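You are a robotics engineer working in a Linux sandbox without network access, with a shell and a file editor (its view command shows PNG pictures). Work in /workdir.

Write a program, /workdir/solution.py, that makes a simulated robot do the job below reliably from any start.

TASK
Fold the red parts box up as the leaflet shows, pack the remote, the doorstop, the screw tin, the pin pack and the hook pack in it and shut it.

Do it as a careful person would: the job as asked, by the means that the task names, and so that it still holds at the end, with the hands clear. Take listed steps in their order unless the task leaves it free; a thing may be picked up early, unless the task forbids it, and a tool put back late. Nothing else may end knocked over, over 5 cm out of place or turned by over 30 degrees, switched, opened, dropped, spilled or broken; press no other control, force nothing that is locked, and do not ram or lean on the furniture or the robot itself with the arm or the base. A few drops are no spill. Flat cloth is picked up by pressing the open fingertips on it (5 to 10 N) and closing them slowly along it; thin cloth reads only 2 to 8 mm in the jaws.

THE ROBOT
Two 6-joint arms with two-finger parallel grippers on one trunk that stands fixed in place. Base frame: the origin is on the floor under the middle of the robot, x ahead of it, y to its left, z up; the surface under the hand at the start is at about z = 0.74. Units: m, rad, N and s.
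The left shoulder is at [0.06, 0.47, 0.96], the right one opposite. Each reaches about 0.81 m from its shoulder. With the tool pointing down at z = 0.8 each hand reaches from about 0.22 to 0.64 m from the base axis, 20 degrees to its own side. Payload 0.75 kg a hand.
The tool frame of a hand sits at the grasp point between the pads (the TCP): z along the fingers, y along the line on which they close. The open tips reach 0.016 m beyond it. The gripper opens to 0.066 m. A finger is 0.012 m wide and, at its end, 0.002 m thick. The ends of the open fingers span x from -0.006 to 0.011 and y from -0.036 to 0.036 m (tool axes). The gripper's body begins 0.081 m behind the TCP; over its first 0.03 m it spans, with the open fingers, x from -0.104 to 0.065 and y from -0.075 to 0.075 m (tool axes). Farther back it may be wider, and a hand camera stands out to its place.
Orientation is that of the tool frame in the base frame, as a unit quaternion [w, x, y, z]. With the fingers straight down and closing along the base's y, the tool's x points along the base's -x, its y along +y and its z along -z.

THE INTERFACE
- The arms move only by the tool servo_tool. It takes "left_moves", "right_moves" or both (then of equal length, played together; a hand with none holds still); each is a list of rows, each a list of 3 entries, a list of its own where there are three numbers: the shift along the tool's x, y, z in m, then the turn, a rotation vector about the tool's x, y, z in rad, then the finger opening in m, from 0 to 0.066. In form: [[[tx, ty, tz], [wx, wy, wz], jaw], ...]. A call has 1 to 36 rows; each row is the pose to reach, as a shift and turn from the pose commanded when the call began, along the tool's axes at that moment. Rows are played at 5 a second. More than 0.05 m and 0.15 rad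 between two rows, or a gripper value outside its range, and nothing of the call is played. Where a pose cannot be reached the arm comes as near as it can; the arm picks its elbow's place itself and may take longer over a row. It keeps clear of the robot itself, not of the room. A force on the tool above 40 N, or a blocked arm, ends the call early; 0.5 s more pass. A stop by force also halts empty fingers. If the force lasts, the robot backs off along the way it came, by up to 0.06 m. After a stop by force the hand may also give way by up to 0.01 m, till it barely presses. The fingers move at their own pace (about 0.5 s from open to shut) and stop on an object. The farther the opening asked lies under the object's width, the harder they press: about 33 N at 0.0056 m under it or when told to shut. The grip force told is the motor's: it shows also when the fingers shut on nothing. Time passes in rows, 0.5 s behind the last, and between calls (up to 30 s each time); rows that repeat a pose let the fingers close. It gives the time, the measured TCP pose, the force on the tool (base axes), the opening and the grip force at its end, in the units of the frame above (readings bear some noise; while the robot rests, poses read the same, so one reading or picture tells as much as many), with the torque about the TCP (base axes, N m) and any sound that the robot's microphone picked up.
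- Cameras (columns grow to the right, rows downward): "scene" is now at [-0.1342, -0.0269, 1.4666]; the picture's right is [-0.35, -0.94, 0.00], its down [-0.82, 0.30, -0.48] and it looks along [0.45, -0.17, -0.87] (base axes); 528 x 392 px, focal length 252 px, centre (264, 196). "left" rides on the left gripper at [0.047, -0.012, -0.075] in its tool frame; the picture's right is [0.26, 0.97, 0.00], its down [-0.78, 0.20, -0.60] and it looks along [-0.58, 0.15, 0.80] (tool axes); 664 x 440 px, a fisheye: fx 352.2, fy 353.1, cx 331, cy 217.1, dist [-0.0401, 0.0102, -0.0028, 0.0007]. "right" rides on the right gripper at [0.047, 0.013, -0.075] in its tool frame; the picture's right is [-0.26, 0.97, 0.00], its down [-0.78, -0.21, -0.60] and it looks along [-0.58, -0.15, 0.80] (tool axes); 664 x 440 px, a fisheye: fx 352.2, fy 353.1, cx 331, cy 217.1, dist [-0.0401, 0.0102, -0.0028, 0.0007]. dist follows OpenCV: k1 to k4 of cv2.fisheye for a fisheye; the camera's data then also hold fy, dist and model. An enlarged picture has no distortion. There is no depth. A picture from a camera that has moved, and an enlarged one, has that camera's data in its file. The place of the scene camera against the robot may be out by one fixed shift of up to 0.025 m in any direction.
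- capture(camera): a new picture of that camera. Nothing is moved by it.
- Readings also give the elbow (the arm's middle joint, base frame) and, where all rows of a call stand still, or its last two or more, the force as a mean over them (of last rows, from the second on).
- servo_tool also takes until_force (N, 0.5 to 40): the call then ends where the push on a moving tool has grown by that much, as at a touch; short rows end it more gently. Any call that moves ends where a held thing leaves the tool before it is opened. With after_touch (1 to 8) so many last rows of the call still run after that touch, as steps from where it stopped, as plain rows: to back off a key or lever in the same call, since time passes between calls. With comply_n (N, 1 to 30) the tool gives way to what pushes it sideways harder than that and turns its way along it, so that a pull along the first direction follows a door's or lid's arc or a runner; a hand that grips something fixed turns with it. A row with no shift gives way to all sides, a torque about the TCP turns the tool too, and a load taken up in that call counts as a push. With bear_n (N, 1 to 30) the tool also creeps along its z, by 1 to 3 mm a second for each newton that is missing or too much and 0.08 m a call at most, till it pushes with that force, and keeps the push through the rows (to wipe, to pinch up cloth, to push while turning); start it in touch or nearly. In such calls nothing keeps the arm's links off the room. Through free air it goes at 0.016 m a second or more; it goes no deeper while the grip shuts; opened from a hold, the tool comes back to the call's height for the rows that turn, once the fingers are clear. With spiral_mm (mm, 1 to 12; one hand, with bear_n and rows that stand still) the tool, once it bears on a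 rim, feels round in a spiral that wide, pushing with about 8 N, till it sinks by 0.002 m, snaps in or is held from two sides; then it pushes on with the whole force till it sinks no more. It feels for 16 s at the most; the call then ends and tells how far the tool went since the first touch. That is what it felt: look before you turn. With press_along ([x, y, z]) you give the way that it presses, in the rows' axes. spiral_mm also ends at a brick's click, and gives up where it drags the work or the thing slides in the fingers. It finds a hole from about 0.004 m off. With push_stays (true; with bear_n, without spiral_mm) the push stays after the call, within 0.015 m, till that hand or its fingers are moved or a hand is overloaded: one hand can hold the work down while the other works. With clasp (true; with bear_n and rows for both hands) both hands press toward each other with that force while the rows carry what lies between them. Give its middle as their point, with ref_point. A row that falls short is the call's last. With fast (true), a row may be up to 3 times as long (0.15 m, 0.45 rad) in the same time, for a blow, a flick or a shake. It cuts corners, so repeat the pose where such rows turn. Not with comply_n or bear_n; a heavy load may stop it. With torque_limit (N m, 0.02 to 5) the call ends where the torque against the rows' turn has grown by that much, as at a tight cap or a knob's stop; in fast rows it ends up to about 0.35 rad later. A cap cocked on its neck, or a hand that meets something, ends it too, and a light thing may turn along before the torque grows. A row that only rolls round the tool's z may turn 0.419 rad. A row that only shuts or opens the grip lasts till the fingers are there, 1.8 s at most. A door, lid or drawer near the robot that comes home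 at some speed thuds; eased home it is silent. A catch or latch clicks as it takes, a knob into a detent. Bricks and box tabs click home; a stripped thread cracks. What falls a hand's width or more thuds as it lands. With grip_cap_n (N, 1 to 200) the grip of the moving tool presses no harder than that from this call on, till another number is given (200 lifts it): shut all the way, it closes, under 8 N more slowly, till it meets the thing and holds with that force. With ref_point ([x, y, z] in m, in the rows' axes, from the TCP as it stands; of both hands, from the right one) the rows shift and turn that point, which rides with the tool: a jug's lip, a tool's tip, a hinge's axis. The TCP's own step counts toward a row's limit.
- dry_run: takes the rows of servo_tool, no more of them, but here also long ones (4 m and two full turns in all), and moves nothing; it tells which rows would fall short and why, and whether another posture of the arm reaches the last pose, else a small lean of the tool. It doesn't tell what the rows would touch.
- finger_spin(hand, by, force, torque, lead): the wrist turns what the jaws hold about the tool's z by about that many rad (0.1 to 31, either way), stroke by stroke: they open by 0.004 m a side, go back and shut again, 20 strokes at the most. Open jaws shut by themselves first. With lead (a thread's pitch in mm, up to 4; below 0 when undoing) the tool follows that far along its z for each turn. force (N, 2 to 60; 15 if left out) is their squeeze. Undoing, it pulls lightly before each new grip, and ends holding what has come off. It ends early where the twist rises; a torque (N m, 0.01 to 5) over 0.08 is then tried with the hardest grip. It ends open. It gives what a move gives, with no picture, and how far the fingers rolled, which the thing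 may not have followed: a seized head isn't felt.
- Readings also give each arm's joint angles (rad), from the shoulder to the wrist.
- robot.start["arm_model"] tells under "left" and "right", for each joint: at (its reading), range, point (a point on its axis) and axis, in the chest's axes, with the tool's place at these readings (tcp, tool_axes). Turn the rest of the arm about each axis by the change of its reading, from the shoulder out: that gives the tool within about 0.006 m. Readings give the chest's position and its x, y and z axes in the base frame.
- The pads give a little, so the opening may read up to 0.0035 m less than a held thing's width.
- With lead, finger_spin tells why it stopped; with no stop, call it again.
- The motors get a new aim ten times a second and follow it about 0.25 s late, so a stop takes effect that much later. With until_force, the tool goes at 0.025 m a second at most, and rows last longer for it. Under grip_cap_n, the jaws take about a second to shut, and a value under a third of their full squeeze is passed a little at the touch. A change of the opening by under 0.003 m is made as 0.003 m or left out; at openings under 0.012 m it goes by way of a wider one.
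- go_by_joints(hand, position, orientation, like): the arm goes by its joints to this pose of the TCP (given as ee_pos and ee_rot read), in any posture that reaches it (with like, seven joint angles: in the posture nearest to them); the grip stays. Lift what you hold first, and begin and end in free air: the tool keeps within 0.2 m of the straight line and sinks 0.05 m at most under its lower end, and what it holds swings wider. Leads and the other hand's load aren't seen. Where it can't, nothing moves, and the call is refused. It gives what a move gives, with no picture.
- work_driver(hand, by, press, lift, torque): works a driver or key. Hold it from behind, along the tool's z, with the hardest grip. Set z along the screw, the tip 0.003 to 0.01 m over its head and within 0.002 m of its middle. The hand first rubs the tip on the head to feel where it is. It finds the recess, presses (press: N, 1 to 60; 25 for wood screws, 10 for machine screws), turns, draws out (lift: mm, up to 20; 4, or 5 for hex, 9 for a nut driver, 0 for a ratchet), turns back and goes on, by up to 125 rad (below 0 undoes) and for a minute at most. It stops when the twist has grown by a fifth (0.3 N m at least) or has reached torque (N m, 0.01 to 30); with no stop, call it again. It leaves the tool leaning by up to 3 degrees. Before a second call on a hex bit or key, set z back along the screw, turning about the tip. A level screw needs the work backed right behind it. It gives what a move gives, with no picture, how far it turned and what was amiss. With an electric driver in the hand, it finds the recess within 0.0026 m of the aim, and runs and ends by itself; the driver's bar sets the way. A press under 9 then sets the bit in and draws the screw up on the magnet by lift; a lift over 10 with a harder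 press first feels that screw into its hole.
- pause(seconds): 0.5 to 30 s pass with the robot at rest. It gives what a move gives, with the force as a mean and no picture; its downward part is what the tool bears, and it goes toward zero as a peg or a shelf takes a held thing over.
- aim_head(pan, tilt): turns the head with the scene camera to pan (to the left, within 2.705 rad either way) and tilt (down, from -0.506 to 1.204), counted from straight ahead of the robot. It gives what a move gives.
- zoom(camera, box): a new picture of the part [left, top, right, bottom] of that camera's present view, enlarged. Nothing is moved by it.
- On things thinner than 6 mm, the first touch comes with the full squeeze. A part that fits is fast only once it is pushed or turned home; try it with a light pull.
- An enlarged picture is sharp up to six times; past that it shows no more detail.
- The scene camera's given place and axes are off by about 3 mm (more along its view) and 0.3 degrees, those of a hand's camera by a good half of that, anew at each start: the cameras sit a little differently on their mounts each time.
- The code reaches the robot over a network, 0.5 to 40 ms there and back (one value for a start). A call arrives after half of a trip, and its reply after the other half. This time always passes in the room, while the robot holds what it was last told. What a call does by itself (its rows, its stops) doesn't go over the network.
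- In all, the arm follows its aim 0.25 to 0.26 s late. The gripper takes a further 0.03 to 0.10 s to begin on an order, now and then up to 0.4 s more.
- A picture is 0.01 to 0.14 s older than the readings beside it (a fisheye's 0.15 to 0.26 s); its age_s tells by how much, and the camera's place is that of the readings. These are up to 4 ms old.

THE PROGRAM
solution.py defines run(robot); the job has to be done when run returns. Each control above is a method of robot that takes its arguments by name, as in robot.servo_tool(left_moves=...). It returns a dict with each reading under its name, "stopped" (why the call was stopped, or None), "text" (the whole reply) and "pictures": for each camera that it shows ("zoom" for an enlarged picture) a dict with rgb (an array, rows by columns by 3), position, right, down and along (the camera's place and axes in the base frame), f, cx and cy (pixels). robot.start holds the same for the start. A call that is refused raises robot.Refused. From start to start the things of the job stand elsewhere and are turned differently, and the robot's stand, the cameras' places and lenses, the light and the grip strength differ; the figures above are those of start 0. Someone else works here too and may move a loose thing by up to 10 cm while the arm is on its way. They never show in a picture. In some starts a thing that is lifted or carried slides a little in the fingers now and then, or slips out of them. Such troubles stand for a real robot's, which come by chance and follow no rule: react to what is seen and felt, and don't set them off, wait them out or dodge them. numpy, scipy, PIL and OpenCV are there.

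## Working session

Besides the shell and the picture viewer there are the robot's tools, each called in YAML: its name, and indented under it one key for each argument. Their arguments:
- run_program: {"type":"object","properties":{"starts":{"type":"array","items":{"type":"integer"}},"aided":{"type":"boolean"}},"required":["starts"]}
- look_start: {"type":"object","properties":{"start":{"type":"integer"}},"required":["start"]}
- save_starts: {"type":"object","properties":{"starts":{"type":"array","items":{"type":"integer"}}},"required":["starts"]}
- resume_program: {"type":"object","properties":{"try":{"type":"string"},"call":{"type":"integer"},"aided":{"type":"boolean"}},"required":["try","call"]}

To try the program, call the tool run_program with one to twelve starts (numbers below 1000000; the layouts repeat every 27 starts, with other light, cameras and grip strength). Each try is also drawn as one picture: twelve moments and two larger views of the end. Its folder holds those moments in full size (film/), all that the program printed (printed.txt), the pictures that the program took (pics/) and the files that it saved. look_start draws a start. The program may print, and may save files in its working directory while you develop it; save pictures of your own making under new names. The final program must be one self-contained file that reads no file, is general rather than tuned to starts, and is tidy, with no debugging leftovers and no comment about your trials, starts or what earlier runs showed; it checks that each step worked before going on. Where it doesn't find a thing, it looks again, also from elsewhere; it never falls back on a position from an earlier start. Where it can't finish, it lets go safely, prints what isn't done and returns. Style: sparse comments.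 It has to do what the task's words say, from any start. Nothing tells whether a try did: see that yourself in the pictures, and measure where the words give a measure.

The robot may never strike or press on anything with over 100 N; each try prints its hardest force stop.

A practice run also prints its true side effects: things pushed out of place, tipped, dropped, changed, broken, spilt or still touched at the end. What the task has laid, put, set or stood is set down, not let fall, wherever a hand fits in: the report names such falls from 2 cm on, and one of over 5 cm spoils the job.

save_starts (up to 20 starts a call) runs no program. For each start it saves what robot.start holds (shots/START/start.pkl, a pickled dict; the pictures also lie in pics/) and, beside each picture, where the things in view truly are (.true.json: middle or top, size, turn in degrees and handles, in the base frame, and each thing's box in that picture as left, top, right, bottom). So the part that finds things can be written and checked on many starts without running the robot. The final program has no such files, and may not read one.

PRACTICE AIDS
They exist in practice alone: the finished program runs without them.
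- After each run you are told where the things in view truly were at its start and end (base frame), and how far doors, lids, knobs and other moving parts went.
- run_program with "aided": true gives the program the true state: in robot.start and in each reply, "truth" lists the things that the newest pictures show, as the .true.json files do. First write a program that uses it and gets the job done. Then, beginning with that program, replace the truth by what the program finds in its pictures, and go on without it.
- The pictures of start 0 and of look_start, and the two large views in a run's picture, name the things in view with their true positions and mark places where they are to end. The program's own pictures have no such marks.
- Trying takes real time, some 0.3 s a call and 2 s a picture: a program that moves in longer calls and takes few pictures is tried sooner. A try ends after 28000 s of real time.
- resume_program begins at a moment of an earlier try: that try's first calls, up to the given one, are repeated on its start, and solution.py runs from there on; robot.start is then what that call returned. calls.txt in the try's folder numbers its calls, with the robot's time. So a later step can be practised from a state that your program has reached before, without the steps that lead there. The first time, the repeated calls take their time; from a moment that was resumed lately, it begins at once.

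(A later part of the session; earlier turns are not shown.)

```bash
cd /workdir && cat src/10_geom.py src/20_arm.py
```

```text
import contextlib
import itertools
import re

import cv2
import numpy as np
from scipy import ndimage
from scipy.spatial.transform import Rotation

TABLE = 0.74
OPEN = 0.066
TIP = 0.016
GAP = 0.002
PAD_SLOPE = np.tan(np.radians(5.5))
EX, EY, EZ = np.eye(3)
inv = np.linalg.inv
norm = np.linalg.norm


class Failed(Exception):
    pass


class Stopped(Failed):
    pass


def skew(a):
    return np.array([[0, -a[2], a[1]], [a[2], 0, -a[0]], [-a[1], a[0], 0]])


def rotvec(v):
    a = norm(v)
    if a < 1e-12:
        return np.eye(3)
    k = skew(np.asarray(v) / a)
    return np.eye(3) + np.sin(a) * k + (1 - np.cos(a)) * k @ k


def logrot(R):
    return Rotation.from_matrix(R).as_rotvec()


def turn(axis, degrees):
    return rotvec(np.asarray(axis, float) * np.radians(degrees))


def pose(p=(0, 0, 0), R=np.eye(3)):
    M = np.eye(4)
    M[:3, :3] = R
    M[:3, 3] = p
    return M


def about(point, axis, degrees):
    R = turn(axis, degrees)
    return pose(point - R @ point, R)


def apply(M, X):
    return np.asarray(X) @ M[:3, :3].T + M[:3, 3]


def unit(v):
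    return np.asarray(v, float) / norm(v)


def axes(z, y):
    z = unit(z)
    y = unit(y - z * np.dot(y, z))
    return np.c_[np.cross(y, z), y, z]


def flat_pose(x, y, yaw):
    return pose([x, y, TABLE], rotvec([0, 0, yaw]))


def yaw_of(M):
    return np.arctan2(M[1, 0], M[0, 0])


def cosd(a):
    return np.cos(np.radians(a))


def sind(a):
    return np.sin(np.radians(a))


def wrap(a, period=2 * np.pi):
    return (a + period / 2) % period - period / 2


def fit(off, x, soft, steps=4):
    """Gauss-Newton on off(x) = (residuals, prior terms); residuals beyond soft count less."""
    x = np.array(x, float)
    for _ in range(steps):
        r, prior = off(x)
        both = np.r_[r, prior]
        J = np.array([np.concatenate(off(x + d)) - both for d in np.eye(len(x)) * 1e-5]).T / 1e-5
        weight = np.r_[1 / (1 + (r / soft) ** 2), np.ones(len(prior))]
        information = J.T @ (J * weight[:, None])
        x -= np.linalg.solve(information + 1e-6 * np.eye(len(x)), J.T @ (weight * both))
    return x, off(x)[0], information


DOWN = axes(-EZ, EY)


class View:
    """A picture with its camera."""

    def __init__(self, pic):
        self.rgb = pic['rgb']
        U, _, V = np.linalg.svd(np.c_[pic['right'], pic['down'], pic['along']])
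        self.M = pose(pic['position'], U @ V)
        self.f = np.array([pic['f'], pic.get('fy', pic['f'])])
        self.c = np.array([pic['cx'], pic['cy']])
        self.k = pic['dist'] if pic.get('model') == 'fisheye' else None
        f = self.rgb.astype(np.float32)
        self.lum = f.mean(2)
        self.red = cv2.GaussianBlur(f[..., 0] - (f[..., 1] + f[..., 2]) / 2, (0, 0), 0.7)
        f = cv2.GaussianBlur(f, (0, 0), 0.6)
        self.tint = (f[..., 0] - f[..., 1]) / (f[..., 0] + f[..., 1] + 15)
        dark = (self.tint < 0.2) & (f[..., 0] < 0.55 * np.percentile(f[..., 0], 75))
        self.dark = ndimage.maximum_filter(ndimage.minimum_filter(dark, 5), 11).astype(np.float32)

    def bend(self, t):
        k, t2 = self.k, t * t
        return t * (1 + t2 * (k[0] + t2 * (k[1] + t2 * (k[2] + t2 * k[3]))))

    def project(self, X, M=None):
        M = self.M if M is None else M
        d = (X - M[:3, 3]) @ M[:3, :3]
        if self.k is None:
            s = 1 / np.maximum(d[..., 2], 1e-3)
        else:
            r = np.maximum(np.hypot(d[..., 0], d[..., 1]), 1e-9)
            s = self.bend(np.minimum(np.arctan2(r, d[..., 2]), 1.6)) / r
        return d[..., :2] * s[..., None] * self.f + self.c

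    def rays(self, uv):
        m = (np.asarray(uv, float) - self.c) / self.f
        r = np.maximum(norm(m, axis=-1, keepdims=True), 1e-9)
        t = np.arctan(r) if self.k is None else r
        for _ in range(0 if self.k is None else 6):
            t = t + r - self.bend(t)
        return np.concatenate([m / r * np.sin(t), np.cos(t)], -1) @ self.M[:3, :3].T

    def on_plane(self, uv, z):
        d = self.rays(uv)
        return self.M[:3, 3] + d * (z - self.M[2, 3]) / d[..., 2:]

    def holds(self, uv, margin=0):
        h, w = self.lum.shape
        return (uv[..., 0] > margin) & (uv[..., 0] < w - margin) & (uv[..., 1] > margin) & (uv[..., 1] < h - margin)

    def warp(self, X):
        uv = self.project(X).astype(np.float32)
        return cv2.remap(self.rgb, uv[..., 0] - 0.5, uv[..., 1] - 0.5, cv2.INTER_LINEAR), self.holds(uv, 1)


def sample(image, uv):
    return ndimage.map_coordinates(image, [uv[..., 1] - 0.5, uv[..., 0] - 0.5], order=1, mode='nearest')


JOINTS = [0, 1, 3, 4, 5, 6]
STRAIGHT, WRIST_STRAIGHT = 0.3, 0.15
STIFFNESS = np.array([50, 265, 227, 60, 70, 20])
NO_PUSH = np.zeros(6)
# Joint offsets, tool shift and turn, base shift and turn, sag under gravity.
ERROR_SPREAD = np.array([.02, .015, .015, .04, .04, .03] + [.003] * 3 + [.015] * 3 + [.01] * 3 + [.006] * 3
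                        + [.03, .03, .12, .12])


def finger_outline():
    """Points on the outline of the open fingers, with the way along it and the way out."""
    rows = []
    for side in (-1, 1):
        for back in np.arange(0.002, 0.023, 0.002):
            y = side * (0.0325 + back * PAD_SLOPE)
            rows.append([[-0.0005 - 0.35 * back, y, TIP - back], [0.35, -side * PAD_SLOPE, 1], -EX])
            rows.append([[0.009 + 0.32 * back, y, TIP - back], [-0.32, -side * PAD_SLOPE, 1], EX])
        rows += [[[x, side * 0.0326, 0.015], EX, EZ] for x in np.arange(0, 0.007, 0.001)]
    return np.array(rows).transpose(1, 0, 2)


def across_edge(view, M, X, along, out):
    """Pixels of edge points and their outward normals in the picture."""
    uv = view.project(X, M)
    d = view.project(X + 1e-3 * along, M) - uv
    n = np.c_[d[:, 1], -d[:, 0]] / (norm(d, axis=1)[:, None] + 1e-9)
    return uv, n * np.sign(((view.project(X + 1e-3 * out, M) - uv) * n).sum(1))[:, None]


def mount_error(view):
    """How far a hand's camera sits from its given place, from the open fingers in its picture."""
    X, along, out = finger_outline()
    lum, shift = cv2.GaussianBlur(view.lum, (0, 0), 0.7), np.zeros(3)
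    for reach in (16, 10, 6, 4, 3):
        uv, n = across_edge(view, pose(shift) @ view.mount, X, along, out)
        s = np.arange(-reach - 1, reach + 1.1, 0.25)
        line = sample(lum, uv[:, None] + s[None, :, None] * n[:, None])
        rise = line[:, 8:] - line[:, :-8]
        contrast = rise / (line[:, :-8] + 30)
        rise[abs(np.arange(rise.shape[1]) - contrast.argmax(1)[:, None]) > 6] = 0
        found, good = uv + s[rise.argmax(1) + 4, None] * n, contrast.max(1) > 0.25
        shift, left, _ = fit(lambda x: (((view.project(X, pose(x) @ view.mount) - found) * n).sum(1)[good], x / 0.001),
                             shift, reach / 5, 2)
    return shift if (abs(left) < 0.8).sum() > 0.7 * len(X) else None


class Arm:
    """Kinematics of one arm, with the errors of its readings and the lag of its soft joints."""

    def __init__(self, name, start):
        m = start['arm_model'][name]
        chest = np.array(start['chest position'])
        self.name = name
        self.at = np.array(m['at'])[JOINTS]
        self.points = np.array(m['point'])[JOINTS] + chest
        self.axes = np.array([unit(m['axis'][j]) for j in JOINTS])
        self.limits = np.array(m['range'])[JOINTS]
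        self.cross = [(skew(a), skew(a) @ skew(a)) for a in self.axes]
        U, _, V = np.linalg.svd(np.array(m['tool_axes']).T)
        self.home = pose(np.array(m['tcp']) + chest, U @ V)
        self.error = np.zeros(len(ERROR_SPREAD))
        self.lag = np.array([[0, .0022], [.045, .012], [.026, .008], [.03, .003], [.035, .003], [0, .003]])
        self.lag_notes = []
        self.mount_errors = []
        self.slide = np.zeros(6)
        self.trim = np.zeros(6)
        self.read(start)
        self.jaw = min(max(self.width, 0), OPEN)
        self.restart()

    def read(self, reply):
        self.q = np.array(reply[self.name + '_joint angles'])[JOINTS]
        w, x, y, z = reply[self.name + '_ee_rot']
        self.reading = pose(reply[self.name + '_ee_pos'], Rotation.from_quat([x, y, z, w]).as_matrix())
        M, J, _, _ = self.chain(self.q)
        off = np.r_[self.reading[:3, 3] - M[:3, 3], 0.1 * logrot(self.reading[:3, :3] @ M[:3, :3].T)]
        J[3:] *= 0.1
        self.q = self.q + np.linalg.solve(J.T @ J + 0.03 * np.eye(6), J.T @ off)
        self.width = reply[self.name + '_grip_width']
        self.squeeze = reply[self.name + '_finger_force']
        self.force = np.array(reply[self.name + '_ft_force'])
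        self.torque = np.array(reply[self.name + '_wrist_torque'])

    def restart(self):
        self.command = self.reading.copy()
        self.q_goal = self.q.copy()
        self.goal = self.where()
        self.push = NO_PUSH

    def chain(self, q):
        R, p = np.eye(3), np.zeros(3)
        A, P = np.empty((6, 3)), np.empty((6, 3))
        for j, d in enumerate(q - self.at):
            A[j], P[j] = R @ self.axes[j], R @ self.points[j] + p
            R = R @ (np.eye(3) + np.sin(d) * self.cross[j][0] + (1 - np.cos(d)) * self.cross[j][1])
            p = P[j] - R @ self.points[j]
        M = pose(p, R) @ self.home
        return M, np.r_[np.cross(A, M[:3, 3] - P).T, A.T], A, P

    def levers(self, q):
        M, _, A, P = self.chain(q)
        d = M[:3, 3] - 0.12 * M[:3, 2] - P
        d[1] = 0.7 * d[1] + 0.6 * (P[2] - P[1])
        return (A[:, 1] * d[:, 0] - A[:, 0] * d[:, 1]) * [0, 1, 1, 1, 1, 0]

    def true_pose(self, q, error=None, levers=None):
        e = self.error if error is None else error
        levers = self.levers(q) if levers is None else levers
        M = self.chain(q + e[:6] + np.r_[0, e[18:], 0] * levers)[0] @ pose(e[6:9], rotvec(e[9:12]))
        R = rotvec(e[15:18])
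        return pose(e[12:15] + self.points[1] - R @ self.points[1], R) @ M

    def where(self):
        return self.true_pose(self.q)

    def camera(self, view):
        return pose(np.median(self.mount_errors or [np.zeros(3)], axis=0)) @ view.mount

    def solve(self, M, q):
        """Joint readings at which the tool truly is at M, and by how much that falls short."""
        for _ in range(40):
            F = self.true_pose(q)
            off = np.r_[M[:3, 3] - F[:3, 3], 0.3 * logrot(M[:3, :3] @ F[:3, :3].T)]
            miss = norm(off)
            if miss < 5e-5:
                break
            J = self.chain(q + self.error[:6])[1]
            J[3:] *= 0.3
            step = np.linalg.solve(J.T @ J + (1e-6 + 0.02 * miss ** 2) * np.eye(6), J.T @ off)
            q = np.clip(q + step * min(1, 0.4 / abs(step).max()), self.limits[:, 0], self.limits[:, 1])
        return q, miss

    def posture(self, way):
        """Joints in which to begin a way of poses, and its ease: below zero where it cannot be followed."""
        d = way[0][:3, 3] - self.points[0]
        q = np.array([np.arctan2(d[1], d[0]) * self.axes[0, 2], 0.6, 1.5, 0, 1, 0])
        R = self.chain(q)[0][:3, :3].T @ way[0][:3, :3]
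        q[5] = np.arctan2(R[1, 0] - R[0, 1], R[0, 0] + R[1, 1]) * np.sign(self.axes[5] @ self.home[:3, 2])
        first, ease = None, 1
        for M in way[:1] + [M for A, B in zip(way, way[1:]) for M in between(A, B, 0.04, 0.2)]:
            q, miss = self.solve(M, q)
            first = q if first is None else first
            room = np.minimum(q - self.limits[:, 0], self.limits[:, 1] - q).min()
            ease = min(ease, room, q[2] - STRAIGHT, abs(q[4]) - WRIST_STRAIGHT) if miss < 0.001 else min(ease, -0.1 - miss)
            if ease < -0.1:
                break
        return first, ease

    def aim(self, q, slide, push=NO_PUSH):
        """The command that brings the joints to q while the tool pushes with a force and a torque."""
        bent = self.chain(q)[1].T @ push / STIFFNESS
        return self.chain(q - self.lag[:, 0] * self.levers(q) + self.lag[:, 1] * slide + self.trim + bent)[0]

    def note_lag(self):
        """Refit gravity sag and friction from where a free move came to rest."""
        X = np.c_[self.levers(self.q_goal), -self.slide]
        self.lag_notes.append((X, self.q - self.q_goal - self.trim + (X * self.lag).sum(1), self.lag.copy()))
        X, y, lags = map(np.array, zip(*self.lag_notes))
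        weight = 0.004 / np.array([0.015, 0.003])
        for j in range(6):
            A = np.r_[X[:, j], np.diag(weight)]
            self.lag[j] = np.linalg.lstsq(A, np.r_[y[:, j], weight * lags[0, j]], rcond=None)[0]


def between(A, B, step, twist, least=1):
    d = logrot(A[:3, :3].T @ B[:3, :3])
    n = max(1, int(np.ceil(max(norm(B[:3, 3] - A[:3, 3]) / step, norm(d) / twist, least) - 1e-6)))
    return [pose(A[:3, 3] + (B[:3, 3] - A[:3, 3]) * k / n, A[:3, :3] @ rotvec(d * k / n)) for k in range(1, n + 1)]


class Rig:
    """The robot, moved in true poses."""

    def __init__(self, robot):
        self.robot = robot
        self.left, self.right = self.arms = [Arm(name, robot.start) for name in ('left', 'right')]
        self.scene_shift = np.eye(4)
        self.clicks = 0

    def ask(self, call, **arguments):
        try:
            reply = getattr(self.robot, call)(**arguments)
        except self.robot.Refused as why:
            raise Stopped(str(why))
        self.reply, self.clock = reply, reply['clock']  # dbg
        self.clicks += str(reply.get('heard')).count('click')
        for arm in self.arms:
            arm.read(reply)
        return reply

    def travel(self, arm, M, q):
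        """Free move by the joints to M, in the posture nearest to q."""
        q, miss = arm.solve(M, q)
        if miss > 0.002:
            raise Stopped('a pose is out of reach')
        arm.slide, arm.trim = np.clip((q - arm.q) / 0.02, -1, 1), np.zeros(6)
        aim = arm.aim(q, arm.slide)
        x, y, z, w = Rotation.from_matrix(aim[:3, :3]).as_quat()
        why = self.ask('go_by_joints', hand=arm.name, position=aim[:3, 3].tolist(), orientation=[w, x, y, z],
                       like=np.insert(q, 2, 0).tolist())['stopped']
        arm.command, arm.goal, arm.q_goal, arm.push = aim, M, q, NO_PUSH
        if why:
            arm.restart()
            raise Stopped(why)

    def plan(self, arm, way, step, twist):
        rows, A, jaw, q, slide, push = [], arm.goal, arm.jaw, arm.q_goal, arm.slide, arm.push
        for item in way:
            B, to_jaw, to_push = (*item, NO_PUSH)[:3] if isinstance(item, tuple) else (item, jaw, NO_PUSH)
            line = between(A, B, step, twist, norm(to_push[:3] - push[:3]) / 7)
            for k, M in enumerate(line):
                q_next, miss = arm.solve(M, q)
                if miss > 0.004:
                    raise Stopped('a pose is out of reach')
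                slide = np.clip(slide * 0.985 + (q_next - q) / 0.003, -1, 1)
                q, t = q_next, (k + 1) / len(line)
                now = push + (to_push - push) * t
                rows.append((arm.aim(q, slide, now), np.clip(jaw + (to_jaw - jaw) * t, 0, OPEN), M, q, slide, now))
            A, jaw, push = B, to_jaw, to_push
        return rows

    def play(self, plans, **options):
        moves = {}
        for arm, rows in plans.items():
            steps = [inv(arm.command) @ row[0] for row in rows]
            moves[arm.name + '_moves'] = [[S[:3, 3].tolist(), logrot(S[:3, :3]).tolist(), float(row[1])] for S, row in zip(steps, rows)]
        why = self.ask('servo_tool', **moves, **options)['stopped']
        for arm, rows in plans.items():
            arm.command, arm.jaw, arm.goal, arm.q_goal, arm.slide, arm.push = rows[-1]
        return why

    def move(self, arm, way, step=0.015, twist=0.08, carrying=False, **options):
        """Lead the tool through poses or (pose, opening, push) tuples."""
        rows = self.plan(arm, way, step, twist)
        while rows:
            part, rows = rows[:36], rows[36:]
            why = self.play({arm: part}, **options)
            if why and (carrying or 'left the tool' not in why):
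                arm.restart()
                raise Stopped(why)
            if why:
                done = int(re.search(r'row (\d+)', why).group(1))
                arm.command, row = arm.reading.copy(), part[done - 1]
                rows = [(M, *row[1:]) for M in between(arm.command, row[0], 0.015, 0.08)] + part[done:] + rows

    def move_both(self, left_way, right_way):
        """Lead both tools through ways of equal length, one row a step."""
        why = self.play({arm: self.plan(arm, way, 1, 1) for arm, way in zip(self.arms, (left_way, right_way))})
        if why:
            for arm in self.arms:
                arm.restart()
            raise Stopped(why)

    def pause(self, seconds):
        self.ask('pause', seconds=seconds)

    def settle(self, arm, within=0.001, tries=3):
        """In free air: trim the aim until the tool rests at its goal."""
        for _ in range(tries):
            if norm(apply(arm.where(), EZ * TIP) - apply(arm.goal, EZ * TIP)) < within:
                return
            off = arm.q_goal - arm.q
            arm.trim = np.clip(arm.trim + 0.8 * off, -0.02, 0.02)
            arm.slide = np.clip(arm.slide + off / 0.003, -1, 1)
            self.move(arm, [arm.goal])

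    def hand_view(self, arm):
        view = View(self.robot.capture(camera=arm.name)['pictures'][arm.name])
        view.arm, view.q = arm, arm.q.copy()
        view.mount = inv(arm.chain(arm.q)[0]) @ view.M
        if arm.width > OPEN - 0.0005 and len(arm.mount_errors) < 9:
            arm.mount_errors += [e for e in [mount_error(view)] if e is not None]
        view.M = arm.where() @ arm.camera(view)
        return view

    def aim_head(self, X):
        d = X - self.robot.start['pictures']['scene']['position']
        self.ask('aim_head', pan=float(np.arctan2(d[1], d[0])), tilt=float(np.arctan2(-d[2], norm(d[:2]))))
        return self.scene_view()

    def scene_view(self):
        self.wide = View(self.robot.capture(camera='scene')['pictures']['scene'])
        self.wide.M = self.scene_shift @ self.wide.M
        self.wide.given = inv(self.scene_shift) @ self.wide.M
        return self.wide

    def zoom(self, X, margin=4):
        """Enlarged scene picture that holds the points X."""
        uv = self.wide.project(np.asarray(X), self.scene_shift @ self.wide.given)
        h, w = self.wide.lum.shape
        half = min(max(np.max(np.ptp(uv, axis=0) / [w, h]) / 2 + margin / w, 1 / 12), 0.5) * np.array([w, h])
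        middle = np.clip((uv.min(0) + uv.max(0)) / 2, half, [w, h] - half)
        reply = self.robot.zoom(camera='scene', box=[int(round(v)) for v in (*(middle - half), *(middle + half))])
        self.last = reply  # dbg
        view = View(reply['pictures']['zoom'])
        view.arm, view.given = None, view.M
        view.M = self.scene_shift @ view.M
        return view
```

```bash
cd /workdir && cat src/40_box.py src/42_track.py src/80_job.py dev/dbg.py
```

```text
def mirrored(points):
    return points + [(-x, y) for x, y in points[::-1]]


def panel_table():
    """name: parent, a point of its crease, the way from there to its free edge, its corners; all as it lies flat."""
    table = {
        'floor': (None, (0, 0), (0, 1), mirrored([(SIDE, FRONT), (SIDE, -FRONT)])),
        'front': ('floor', (0, FRONT), (0, 1), mirrored([(0.1025, RIM), (0.1025, FRONT)])),
        'top': ('front', (0, RIM), (0, 1), mirrored([(0.099, INNER), (0.099, RIM)])),
        'inner': ('top', (0, INNER), (0, 1), mirrored(HALF_OUTLINE[:5] + [(0.099, INNER)])),
        'back': ('floor', (0, -FRONT), (0, -1), mirrored([(0.1025, -FRONT), (0.1025, -RIM)])),
        'lid': ('back', (0, -RIM), (0, -1), mirrored([(0.0975, -RIM), (0.0975, -FLAP)])),
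        'flap': ('lid', (0, -FLAP), (0, -1), mirrored([(0.0924, -FLAP), (0.0804, -FLAP_END)]))}
    ear = [(0.105, EAR_HINGE), (0.105, EAR_END), (0.1425, EAR_END), (0.1527, 0.129), (0.1527, EAR_HINGE)]
    side = [(SIDE, 0.089), (SIDE + WALL, 0.089), (SIDE + WALL, -0.089), (SIDE, -0.089)]
    wing = HALF_OUTLINE[18:26]
    for name, s in (('near', -1), ('far', 1)):
        table[name] = ('floor', (s * SIDE, 0), (s, 0), [(s * x, y) for x, y in side][::s])
        table[name + ' wing'] = ('lid', (s * WING, -0.248), (s, 0), [(s * x, y) for x, y in wing][::s])
        for end, e in (('front', 1), ('back', -1)):
            table[f'{name} {end} ear'] = (name, (s * 0.128, e * EAR_HINGE), (0, e),
                                          [(s * x, e * y) for x, y in ear][::s * e])
    return {name: (parent, np.array([*at, CARD / 2]), np.array([*out, 0.]), np.array(corners))
            for name, (parent, at, out, corners) in table.items()}


PANELS = panel_table()


class Box:
    """Pose of the floor and angles of the creases, in degrees."""

    def __init__(self, B):
        self.B = B
        self.angle = dict.fromkeys(PANELS, 0.)
        self.fixed = set()

    def but(self, B, angles):
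        other = Box(B)
        other.angle, other.fixed = {**self.angle, **angles}, self.fixed
        return other

    def frames(self):
        frames = {None: self.B}
        for name, (parent, at, out, _) in PANELS.items():
            frames[name] = frames[parent] @ about(at, np.cross(out, EZ), self.angle[name])
        return frames

    def crease(self, name):
        """Frame on a crease: x along it, y toward the unfolded panel, z off the parent's inner face."""
        parent, at, out, _ = PANELS[name]
        return self.frames()[parent] @ pose(at, np.c_[np.cross(out, EZ), out, EZ])


NAMES = list(PANELS)
CHART_CORNER = np.array([-0.2, -0.4])


def chart_panels():
    """Which panel lies at each square millimetre of the flat blank."""
    chart = np.full((400, 650), 255, np.uint8)
    for k, name in enumerate(NAMES):
        corners = (PANELS[name][3] - CHART_CORNER)[:, ::-1] * 8000 - 4
        cv2.fillPoly(chart, [np.round(corners).astype(np.int32)], k, shift=3)
    return chart


CHART = chart_panels()


def panel_at(xy):
    i = np.clip(np.nan_to_num((xy - CHART_CORNER) * 1000), 0, np.array(CHART.shape) - 1).astype(int)
    return CHART[i[..., 0], i[..., 1]]


def panel_edges():
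    """Points round every panel but the floor: place, way out, panel, and whether the edge is cut or a crease."""
    parts = []
    for k, name in list(enumerate(NAMES))[1:]:
        X, out = edge_points(PANELS[name][3])
        kin = [j for j, other in enumerate(NAMES) if other == PANELS[name][0] or PANELS[other][0] == name]
        parts.append((X, out, np.full(len(X), k), ~np.isin(panel_at((X + 0.002 * out)[:, :2]), kin)))
    return map(np.concatenate, zip(*parts))


RIM_AT, RIM_OUT, RIM_PANEL, RIM_CUT = panel_edges()


def family(name):
    return [name] + [kin for child in NAMES if PANELS[child][0] == name for kin in family(child)]


def placed_edges(box, eye, i):
    """The edge points i on the faces that the eye sees: place, way along, way out."""
    frames = box.frames()
    F = np.array([frames[name] for name in NAMES])[RIM_PANEL[i]]
    X = (F[:, :3, :3] @ RIM_AT[i, :, None])[..., 0] + F[:, :3, 3]
    out, normal = (F[:, :3, :3] @ RIM_OUT[i, :, None])[..., 0], F[:, :3, 2]
    behind = ((eye - X) * normal).sum(1, keepdims=True) < 0
    return X - CARD * normal * behind, np.cross(out, normal), out


def card_along(box, eye, X):
    """For each panel, how far past the points X the rays from the eye meet it."""
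    frames, reach = box.frames(), norm(X - eye, axis=1)
    past = np.full((len(NAMES), len(X)), np.inf)
    for k, name in enumerate(NAMES):
        back = inv(frames[name])
        e, d = apply(back, eye), (X - eye) @ back[:3, :3].T
        t = (CARD / 2 - e[2]) / (d[:, 2] + 1e-12)
        past[k] = np.where(panel_at(e[:2] + t[:, None] * d[:, :2]) == k, (t - 1) * reach, np.inf)
    return past


def red_edges(box, eye, names):
    """The edge points of these panels at which the eye sees the red end."""
    i = np.flatnonzero(np.isin(RIM_PANEL, [NAMES.index(name) for name in names]))
    X, along, out = placed_edges(box, eye, i)
    ray = (X - eye) / norm(X - eye, axis=1, keepdims=True)
    aside = np.cross(along, ray)
    aside *= np.sign((aside * out).sum(1, keepdims=True)) / (norm(aside, axis=1, keepdims=True) + 1e-9)
    inner, outer = np.split(card_along(box, eye, np.r_[X - 0.004 * out, X + 0.004 * aside]), 2, axis=1)
    inner[RIM_PANEL[i], np.arange(len(i))] = np.inf
    shows_cut = RIM_CUT[i] & ((out * ray).sum(1) < -0.35) & (outer.min(0) > 0.008)
    return i[(inner.min(0) > 0) & (np.isinf(outer.min(0)) | shows_cut)]


def tint_drop(view, uv, n, reach):
    """How much the red falls off across edges, at steps of half a pixel along their normals."""
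    s = np.arange(-reach - 1.5, reach + 1.6, 0.5)
    tint = sample(view.tint, uv[:, None] + s[None, :, None] * n[:, None])
    return s[3:-3], (tint[:, :-6] - tint[:, 6:]) * (tint[:, :-6] > 0.25)


def edge_support(view, box, names):
    """For each red edge point that should be in sight, how clearly it shows."""
    eye = view.M[:3, 3]
    uv, n = across_edge(view, view.M, *placed_edges(box, eye, red_edges(box, eye, names)))
    support = np.clip(tint_drop(view, uv, n, 1)[1].max(1) / 0.2, 0, 1)
    return support[view.holds(uv, 4) & ((sample(view.dark, uv) < 0.5) | (support > 0.5))]


def moved(B, x):
    return flat_pose(*(B[:2, 3] + x[:2]), yaw_of(B) + x[2])


def search_box(view, box, names):
    """Move the box to where these panels' edges match the picture best."""
    eye = view.M[:3, 3]
    i = red_edges(box, eye, names)
    X, along, out = placed_edges(box, eye, i[::len(i) // 200 + 1])
    n, local, start = across_edge(view, view.M, X, along, out)[1], apply(inv(box.B), X), box.B[:2, 3]
    for span, step, twists in ((0.12, 0.01, np.arange(-30, 31, 3)), (0.015, 0.003, np.arange(-4, 4.1, 1))):
        blur = 0.6 * step * view.f[0] / norm(box.B[:3, 3] - eye)
        slopes = np.dstack(np.gradient(cv2.GaussianBlur(np.clip(view.tint, 0.2, 0.4), (0, 0), blur))[::-1])
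        slopes = np.pad(slopes, ((1, 1), (1, 1), (0, 0)))
        shifts = np.mgrid[-span:span + 1e-6:step, -span:span + 1e-6:step, :1].reshape(3, -1).T
        scores = []
        for twist in np.radians(twists):
            uv = view.project(apply(moved(box.B, [0, 0, twist]), local) + shifts[:, None])
            u, v = np.moveaxis(np.clip(uv + 1, 0, np.array(slopes.shape[1::-1]) - 1).astype(int), -1, 0)
            scores.append(-(slopes[v, u] * n).sum((1, 2)) * (1 - norm(box.B[:2, 3] + shifts[:, :2] - start, axis=1)))
        a, b = np.unravel_index(np.argmax(scores), np.shape(scores))
        box.B = moved(box.B, [*shifts[b, :2], np.radians(twists[a])])


def refine_box(view, box, names, free, reaches):
    """Fit the box's pose and the free creases' angles to the edges of these panels."""
    eye = view.M[:3, 3]
    for reach in reaches:
        i = red_edges(box, eye, names)
        uv, n = across_edge(view, view.M, *placed_edges(box, eye, i))
        s, drop = tint_drop(view, uv, n, reach)
        near = np.clip(drop, 0, None) ** 4 * (abs(s - s[(drop - 0.01 * abs(s)).argmax(1), None]) < 1.6)
        good = (drop.max(1) > 0.1) & view.holds(uv, 4)
        found = (uv + n * (near @ s / (near.sum(1) + 1e-12))[:, None])[good]

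        def changed(x):
            return box.but(moved(box.B, x), {name: box.angle[name] + 100 * d for name, d in zip(free, x[3:])})

        def off(x):
            return ((view.project(placed_edges(changed(x), eye, i[good])[0]) - found) * n[good]).sum(1), 15 * x
        best = changed(fit(off, np.zeros(3 + len(free)), 0.2 * reach + 0.3, 2)[0])
        box.B, box.angle = best.B, best.angle


def read_box(view, box, unknown):
    """Update the box from a picture; unknown gives the range of the creases that have been worked on.
    Returns the share of its edges that show where they should."""
    if box.angle['back'] + box.angle['lid'] > 75 or 'lid' in unknown:
        view.tint[ndimage.binary_fill_holes(view.tint > 0.3) & ndimage.binary_dilation(view.tint < 0.3, iterations=2)
                  & ndimage.binary_erosion(ndimage.binary_fill_holes(view.tint > 0.3), iterations=2)] = 0.5
    unsure = {kin for name in unknown for kin in family(name)}
    known = [name for name in NAMES if name not in unsure]
    free = [name for name in NAMES if abs(box.angle[name]) > 15 and name not in box.fixed]
    search_box(view, box, known)
    refine_box(view, box, known, [name for name in free if name in known], (5, 3))
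    if unknown:
        ranges = [np.arange(least, most + 1., 6 if name == 'back' and 'lid' in unknown else 2) for name, (least, most) in unknown.items()]
        box.angle = max((box.but(box.B, dict(zip(unknown, angles))) for angles in itertools.product(*ranges)),
                        key=lambda state: (edge_support(view, state, unsure) - 0.35).sum()).angle
    refine_box(view, box, NAMES, list({*free, *unknown}), (3, 2))
    support = edge_support(view, box, NAMES)
    return support.sum() / max(len(support), 150)


def locate(rig, box, unknown={}):
    """Look where the box is now, and how the creases in unknown stand."""
    for margin in (0.03, 0.14):
        states = [box.but(box.B, dict(zip(unknown, angles))) for angles in itertools.product(*(np.linspace(*r, 4) for r in unknown.values()))]
        X = np.concatenate([placed_edges(state, box.B[:3, 3], np.arange(0, len(RIM_AT), 9))[0] for state in states])
        view = rig.zoom(np.concatenate([X + step for step in ring(margin, 0, 4)]))
        found = box.but(box.B, {})
        share = read_box(view, found, unknown)
        print('   locate', round(share, 2), astr(found), '| T', tstr(rig.last))  # dbg
        if share > 0.7:
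            box.B, box.angle = found.B, found.angle
            return
    raise Stopped('the box is not to be seen')


# Where the box is kept: while it lies flat, while its front is pressed home, and after that.
FLAT_HOME, PRESS_HOME, HOME = flat_pose(0.385, -0.255, 0), flat_pose(0.39, -0.16, 0), flat_pose(0.39, -0.18, 0)
NEAR_WING_HOME = flat_pose(0.40, -0.18, 0.1)


def clear_hands(rig):
    """Let go of everything and put both hands out of the way."""
    for step in (lambda arm: arm.where()[2, 3] < TABLE + 0.11 and withdraw(rig, arm, min(arm.width + 0.012, OPEN)),
                 lambda arm: park(rig, arm), lambda arm: park(rig, arm)):
        for arm in rig.arms:
            with contextlib.suppress(Stopped):
                step(arm)


def repeat(rig, box, what, done, action, unknown={}, tries=8):
    """Try an action till a look at the box shows that it has worked."""
    for attempt in range(tries):
        if done():
            return
        print('STEP', what, attempt, 't=%.0f' % rig.clock)  # dbg
        try:
            action(attempt)
            locate(rig, box, unknown)
        except Stopped as why:
            print('   stopped:', why)  # dbg
            clear_hands(rig)
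            locate(rig, box, unknown)
    if not done():
        raise Failed(what)


def keep_at(rig, box, B, within=0.02):
    def there():
        turned = abs(wrap(yaw_of(box.B) - yaw_of(B))) if max(box.angle['near'], box.angle['far']) > 45 else 0
        return norm(box.B[:3, 3] - B[:3, 3]) < within and turned < 4 * within
    repeat(rig, box, 'the box is not in place', there, lambda _: shift_box(rig, box, B), tries=4)


def raise_panel(rig, box, name, B, enough, first, final, within=0.02):
    targets = itertools.count(final, 5)

    def action(attempt):
        if max(box.angle['near'], box.angle['far']) > 45 or not can_pry(rig, box, name):
            keep_at(rig, box, B, within)
        half_way = box.angle[name] > 45 or first == final
        pry(rig, box, name, next(targets) if half_way and first != final else first, 4 * half_way, (-2.5, -2, -3)[attempt % 3])
    repeat(rig, box, f'the {name} is not up', lambda: box.angle[name] >= enough, action, {name: (0, 112)}, 12)


def can_pry(rig, box, name):
    C = box.crease(name)
    return C[0, 3] > 0.275 and any(rig.right.posture([stand(C, 0.01, lean, 0.05, 0, flip) for lean in (-5, 20, 40)])[1] > 0.05
                                   for flip in (1, -1))


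def raise_sides(rig, box):
    for name in ('near', 'far') if can_pry(rig, box, 'near') or not can_pry(rig, box, 'far') else ('far', 'near'):
        raise_panel(rig, box, name, FLAT_HOME, 77, 115, 138)


def fold_ears(rig, box):
    keep_at(rig, box, FLAT_HOME, 0.015)
    held = None
    for name, target, x in (('near back ear', 160, -0.07), ('far back ear', 160, -0.07), ('far front ear', 150, -0.07),
                            ('near front ear', 150, 0.07)):
        def action(attempt):
            nonlocal held
            if held != x or rig.left.goal[2, 3] > TABLE + 0.05:
                clear_hands(rig)
                keep_at(rig, box, FLAT_HOME)
                hold_down(rig, box, x)
                held = x
            fold_ear(rig, box, name, min(target + 6 * attempt, 168))
        repeat(rig, box, f'the {name} is not in', lambda: box.angle[name] > 78, action, {name: (-6, 116)}, 5)
    clear_hands(rig)


def lock_front(rig, box):
    raise_panel(rig, box, 'inner', FLAT_HOME, 84, 125, 170)
    raise_panel(rig, box, 'front', FLAT_HOME, 33, 80, 80)
    save(rig, 'front', box=box.__dict__)  # dbg
    roll_front(rig, box)
    clicks = press_home(rig, box, PRESS_HOME)
    locate(rig, box, {'front': (20, 94)})
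    if clicks < 2 or box.angle['front'] < 80:
        raise Failed('the front wall is not locked')
    box.angle.update(ROLLED)
    box.fixed |= set(ROLLED)


def fold_lid_edges(rig, box):
    raise_panel(rig, box, 'flap', HOME, 52, 118, 118)
    raise_panel(rig, box, 'far wing', HOME, 83, 115, 150)
    raise_panel(rig, box, 'near wing', NEAR_WING_HOME, 83, 115, 150, 0.012)
    box.fixed |= {'flap', 'far wing', 'near wing'}


def pack_box(rig, box):
    keep_at(rig, box, HOME, 0.015)
    missing = pack(rig, box)
    if missing:
        raise Failed('not found: ' + ', '.join(missing))


def shut_box(rig, box):
    keep_at(rig, box, HOME, 0.015)
    repeat(rig, box, 'the back wall is not up', lambda: box.angle['back'] > 20, lambda _: raise_lid(rig, box), {'back': (0, 70)}, 4)
    save(rig, 'raised', box=box.__dict__)  # dbg
    repeat(rig, box, 'the lid is not shut', lambda: min(box.angle['back'], box.angle['lid']) > 85, lambda _: close_lid(rig, box),
           {'back': (24, 90), 'lid': (0, 94)}, 1)


STEPS = {'fold the sides up': raise_sides, 'fold the ears in': fold_ears, 'lock the front wall': lock_front,
         'fold the wings and the flap': fold_lid_edges, 'pack the things': pack_box, 'shut the lid': shut_box}


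def run(robot):
    robot = Counting(robot)  # dbg
    rig, to_do = Rig(robot), list(STEPS)
    try:
        box = survey(rig)
        save(rig, 'survey', box=box.__dict__)  # dbg
        for what, step in STEPS.items():
            step(rig, box)
            to_do.remove(what)
            save(rig, step.__name__, box=box.__dict__)  # dbg
    except Failed as why:
        print(f'Given up: {why}. Not done: {", ".join(to_do)}.')
    clear_hands(rig)


import pickle, json, os
np.set_printoptions(precision=4, suppress=True, linewidth=200)
def show(rig,arm,tag='',B=None):
    M=arm.where();G=arm.goal;p=apply(M,EZ*TIP);g=apply(G,EZ*TIP)
    if B is not None: p=apply(inv(B),p);g=apply(inv(B),g)
    s=[k+': '+str(v) for k,v in rig.reply.items() if 'sound' in k or 'heard' in k]
    print(f"{tag:8s} t={rig.clock:.0f} {arm.name[0]} tip",np.round(p*1000,1),'off',np.round((p-g)*1000,1),'rot',np.round(np.degrees(logrot(M[:3,:3]@G[:3,:3].T)),1),'F',arm.force,'w',arm.width,arm.squeeze,*s)
def truth(r,B=None):
    o=[]
    for t in r.get('truth',[]):
        if t['name']=='red parts box': o.append(f"box {t['centre']} yaw {t['yaw']} tilt {t['tilt']}")
        elif 'now' in t and 'red parts' in t['name']: o.append(f"{t['name'][14:]}={t['now']:.0f}") if abs(t['now'])>.4 else 0
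    print('   TRUTH','; '.join(o))
class Counting:
    def __init__(s,robot,n=0): s._r=robot;s.n=n;s.start=robot.start;s.Refused=robot.Refused
    def __getattr__(s,k):
        if k.startswith('_'): raise AttributeError(k)
        f=getattr(s._r,k)
        def g(**kw):
            s.n+=1;r=f(**kw)
            if k in('servo_tool','go_by_joints'):
                h=kw.get('hand') or ('left' if 'left_moves' in kw else 'right');w,x,y,z=r[h+'_ee_rot'];Rm=Rotation.from_quat([x,y,z,w]).as_matrix()
                open('trace.txt','a').write(f"{s.n} t={r['clock']:.0f} {k[:5]} {h[0]} n={len(kw.get(h+'_moves',[]))} p={np.round(np.array(r[h+'_ee_pos'])*1000)} z={np.round(Rm[:,2],2)} w={r[h+'_grip_width']} {r[h+'_finger_force']} F={r[h+'_ft_force']} | {tstr(r)}\n")
            if r.get('stopped'): print('STOP',s.n,k,r['stopped'])
            for l in r.get('text','').split('\n'):
                if k in('servo_tool','go_by_joints','pause') and not l.startswith(('clock','left_','right_','chest','head pan','right joints allow','left joints allow','stops so far','stopped in')): print('NOTE',s.n,l,[x for x in r if not x.startswith(('clock','left','right','chest','head','text','truth','pictures','stopped'))])
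            return r
        return g
def _enc(o):
    if isinstance(o,Arm): return ('ARM',dict(o.__dict__))
    return o
def save(rig,name,**extra):
    d={k:v for k,v in rig.__dict__.items() if k not in('robot','left','right','arms','wide','last')}
    w=dict(rig.wide.__dict__);w.pop('arm',None)
    pickle.dump((rig.robot.n,d,[dict(a.__dict__) for a in rig.arms],w,rig.robot.start,extra),open(f'ck_{name}.pkl','wb'))
    print('CHECKPOINT',name,'call',rig.robot.n)
def load(robot,path):
    n,d,arms,w,start,extra=pickle.load(open(path,'rb'))
    robot=Counting(robot,n);robot.start=start
    rig=Rig.__new__(Rig);rig.clicks=0;rig.__dict__.update(d);rig.robot=robot;rig.arms=[]
    for a in arms:
        A=Arm.__new__(Arm);A.push=NO_PUSH;A.__dict__.update(a);rig.arms.append(A)
    rig.left,rig.right=rig.arms
    rig.wide=View.__new__(View);rig.wide.__dict__.update(w)
    return rig,extra
def look(rig,B,c=(0,0,0),r=0.13):
    z=rig.zoom(apply(B,np.array(c)+np.array([[r,r,0],[-r,-r,0],[r,-r,0],[-r,r,0]])));print('      ',tstr(rig.last));return z
def resume(robot,path,n=None):
    rig,ex=load(robot,'/workdir/runs/'+path);box=Box(None);box.__dict__.update(ex['box'])
    if n:
        rig.robot.n=n;rig.ask('pause',seconds=.5)
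        for a in rig.arms:
            a.jaw=min(a.width,OPEN);a.restart();M=pose(PARKED[a.name],DOWN);rig.travel(a,M,a.posture([M])[0])
    return rig,box
def go_on(rig,box,*steps):
    try:
        for step in steps:
            step(rig,box);save(rig,step.__name__,box=box.__dict__)
    except Failed as why: print('GIVEN UP',why)
    clear_hands(rig)
def tipat(p,R,y=0): return pose(np.asarray(p)-R@[0.0025,y,TIP],R)
def peek(rig,arm,side=-1,half=60):
    """zoom of the hand camera on a fingertip"""
    v=rig.hand_view(arm) if not hasattr(arm,'tipuv') else None
    if v is not None: arm.mount0=v.mount;arm.tipuv=(v.f,v.c,v.k)
    V=View.__new__(View);V.f,V.c,V.k=arm.tipuv;V.M=arm.mount0
    uv=V.project(np.array([.0025,side*(arm.width/2+.0015),TIP]))
    r=rig.robot.zoom(camera=arm.name,box=[int(uv[0]-half*1.5),int(uv[1]-half),int(uv[0]+half*1.5),int(uv[1]+half)]);truth(r)
TN={'right side':'near','left side':'far','front wall':'front','wall top':'top','inner wall':'inner','back wall':'back','lid':'lid','lid flap':'flap','right lid wing':'near wing','left lid wing':'far wing'}
for a,b in(('right','near'),('left','far')):
    for e_ in('front','back'): TN[f'{a} {e_} ear']=f'{b} {e_} ear'
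def angs(r): return {TN[t['name'][14:]]:t['now'] for t in r.get('truth',[]) if 'now' in t and t['name'][14:] in TN}
QUIET=[]
def tstr(r):
    b=[f"{t['centre']} {t['yaw']-180 if t['yaw']>0 else t['yaw']+180:.0f}/{t['tilt']}" for t in r.get('truth',[]) if t['name']=='red parts box']
    return ' '.join(b)+' '+' '.join(f"{''.join(w[0] for w in k.split()) if ' ' in k else k}={v:.0f}" for k,v in sorted(angs(r).items()) if abs(v)>.5 and k not in QUIET)
def S(rig,arm,C,tag,flip=1):
    p=apply(inv(C)@arm.where(),[.0025,-flip*(arm.width+GAP)/2,TIP]);d=np.degrees(logrot(arm.where()[:3,:3]@arm.goal[:3,:3].T))@C[:3,:3]
    print(f"{tag:22s} anchor",np.round(p*1000,1),'rot',np.round(d,1),'Fz',arm.force[2],'w',arm.width,arm.squeeze,'|',tstr(rig.reply))
def true_box(rig,box,lid=False):
    look_at=apply(box.B,[[.16,.2,0],[-.16,-.37,0],[.16,-.37,0],[-.16,.2,0]])
    if lid: rig.zoom(apply(box.B,[[.14,-.2,0],[-.14,-.37,0],[.14,-.37,0],[-.14,-.2,0]]));box.angle.update(angs(rig.last))
    rig.zoom(look_at);r=rig.last;box.angle.update(angs(r))
    P=[];Q=[]
    for t in r['truth']:
        n=TN.get(t['name'][14:])
        if t['name']=='red parts box': P.append([0,0]);Q.append(t['centre'][:2]);yaw=np.radians(t['yaw']-180)
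        elif n in('near','far','front','back'): P.append(PANELS[n][1][:2]);Q.append(t['pivot'][:2])
    P,Q=np.array(P),np.array(Q)
    if len(P)>2:
        a,b=P-P.mean(0),Q-Q.mean(0);yaw=np.arctan2((a[:,0]*b[:,1]-a[:,1]*b[:,0]).sum(),(a*b).sum())
    c=Q.mean(0)-rotvec([0,0,yaw])[:2,:2]@P.mean(0)
    T=flat_pose(*c,yaw)
    if not hasattr(rig,'true_off'): rig.true_off=box.B@inv(T)
    box.B=rig.true_off@T;return box
def astr(box): return f"{np.round(box.B[:2,3],3)} {np.degrees(yaw_of(box.B)):.1f} "+' '.join(f"{''.join(w[0] for w in k.split()) if ' ' in k else k}={v:.0f}" for k,v in box.angle.items() if abs(v)>.5 and k not in box.fixed)
def truth_of(rig,name):
    for t in rig.reply.get('truth',[]):
        if t['name']==name: print('   TRUE',name,t['centre'],t['yaw'],t['tilt'])
```

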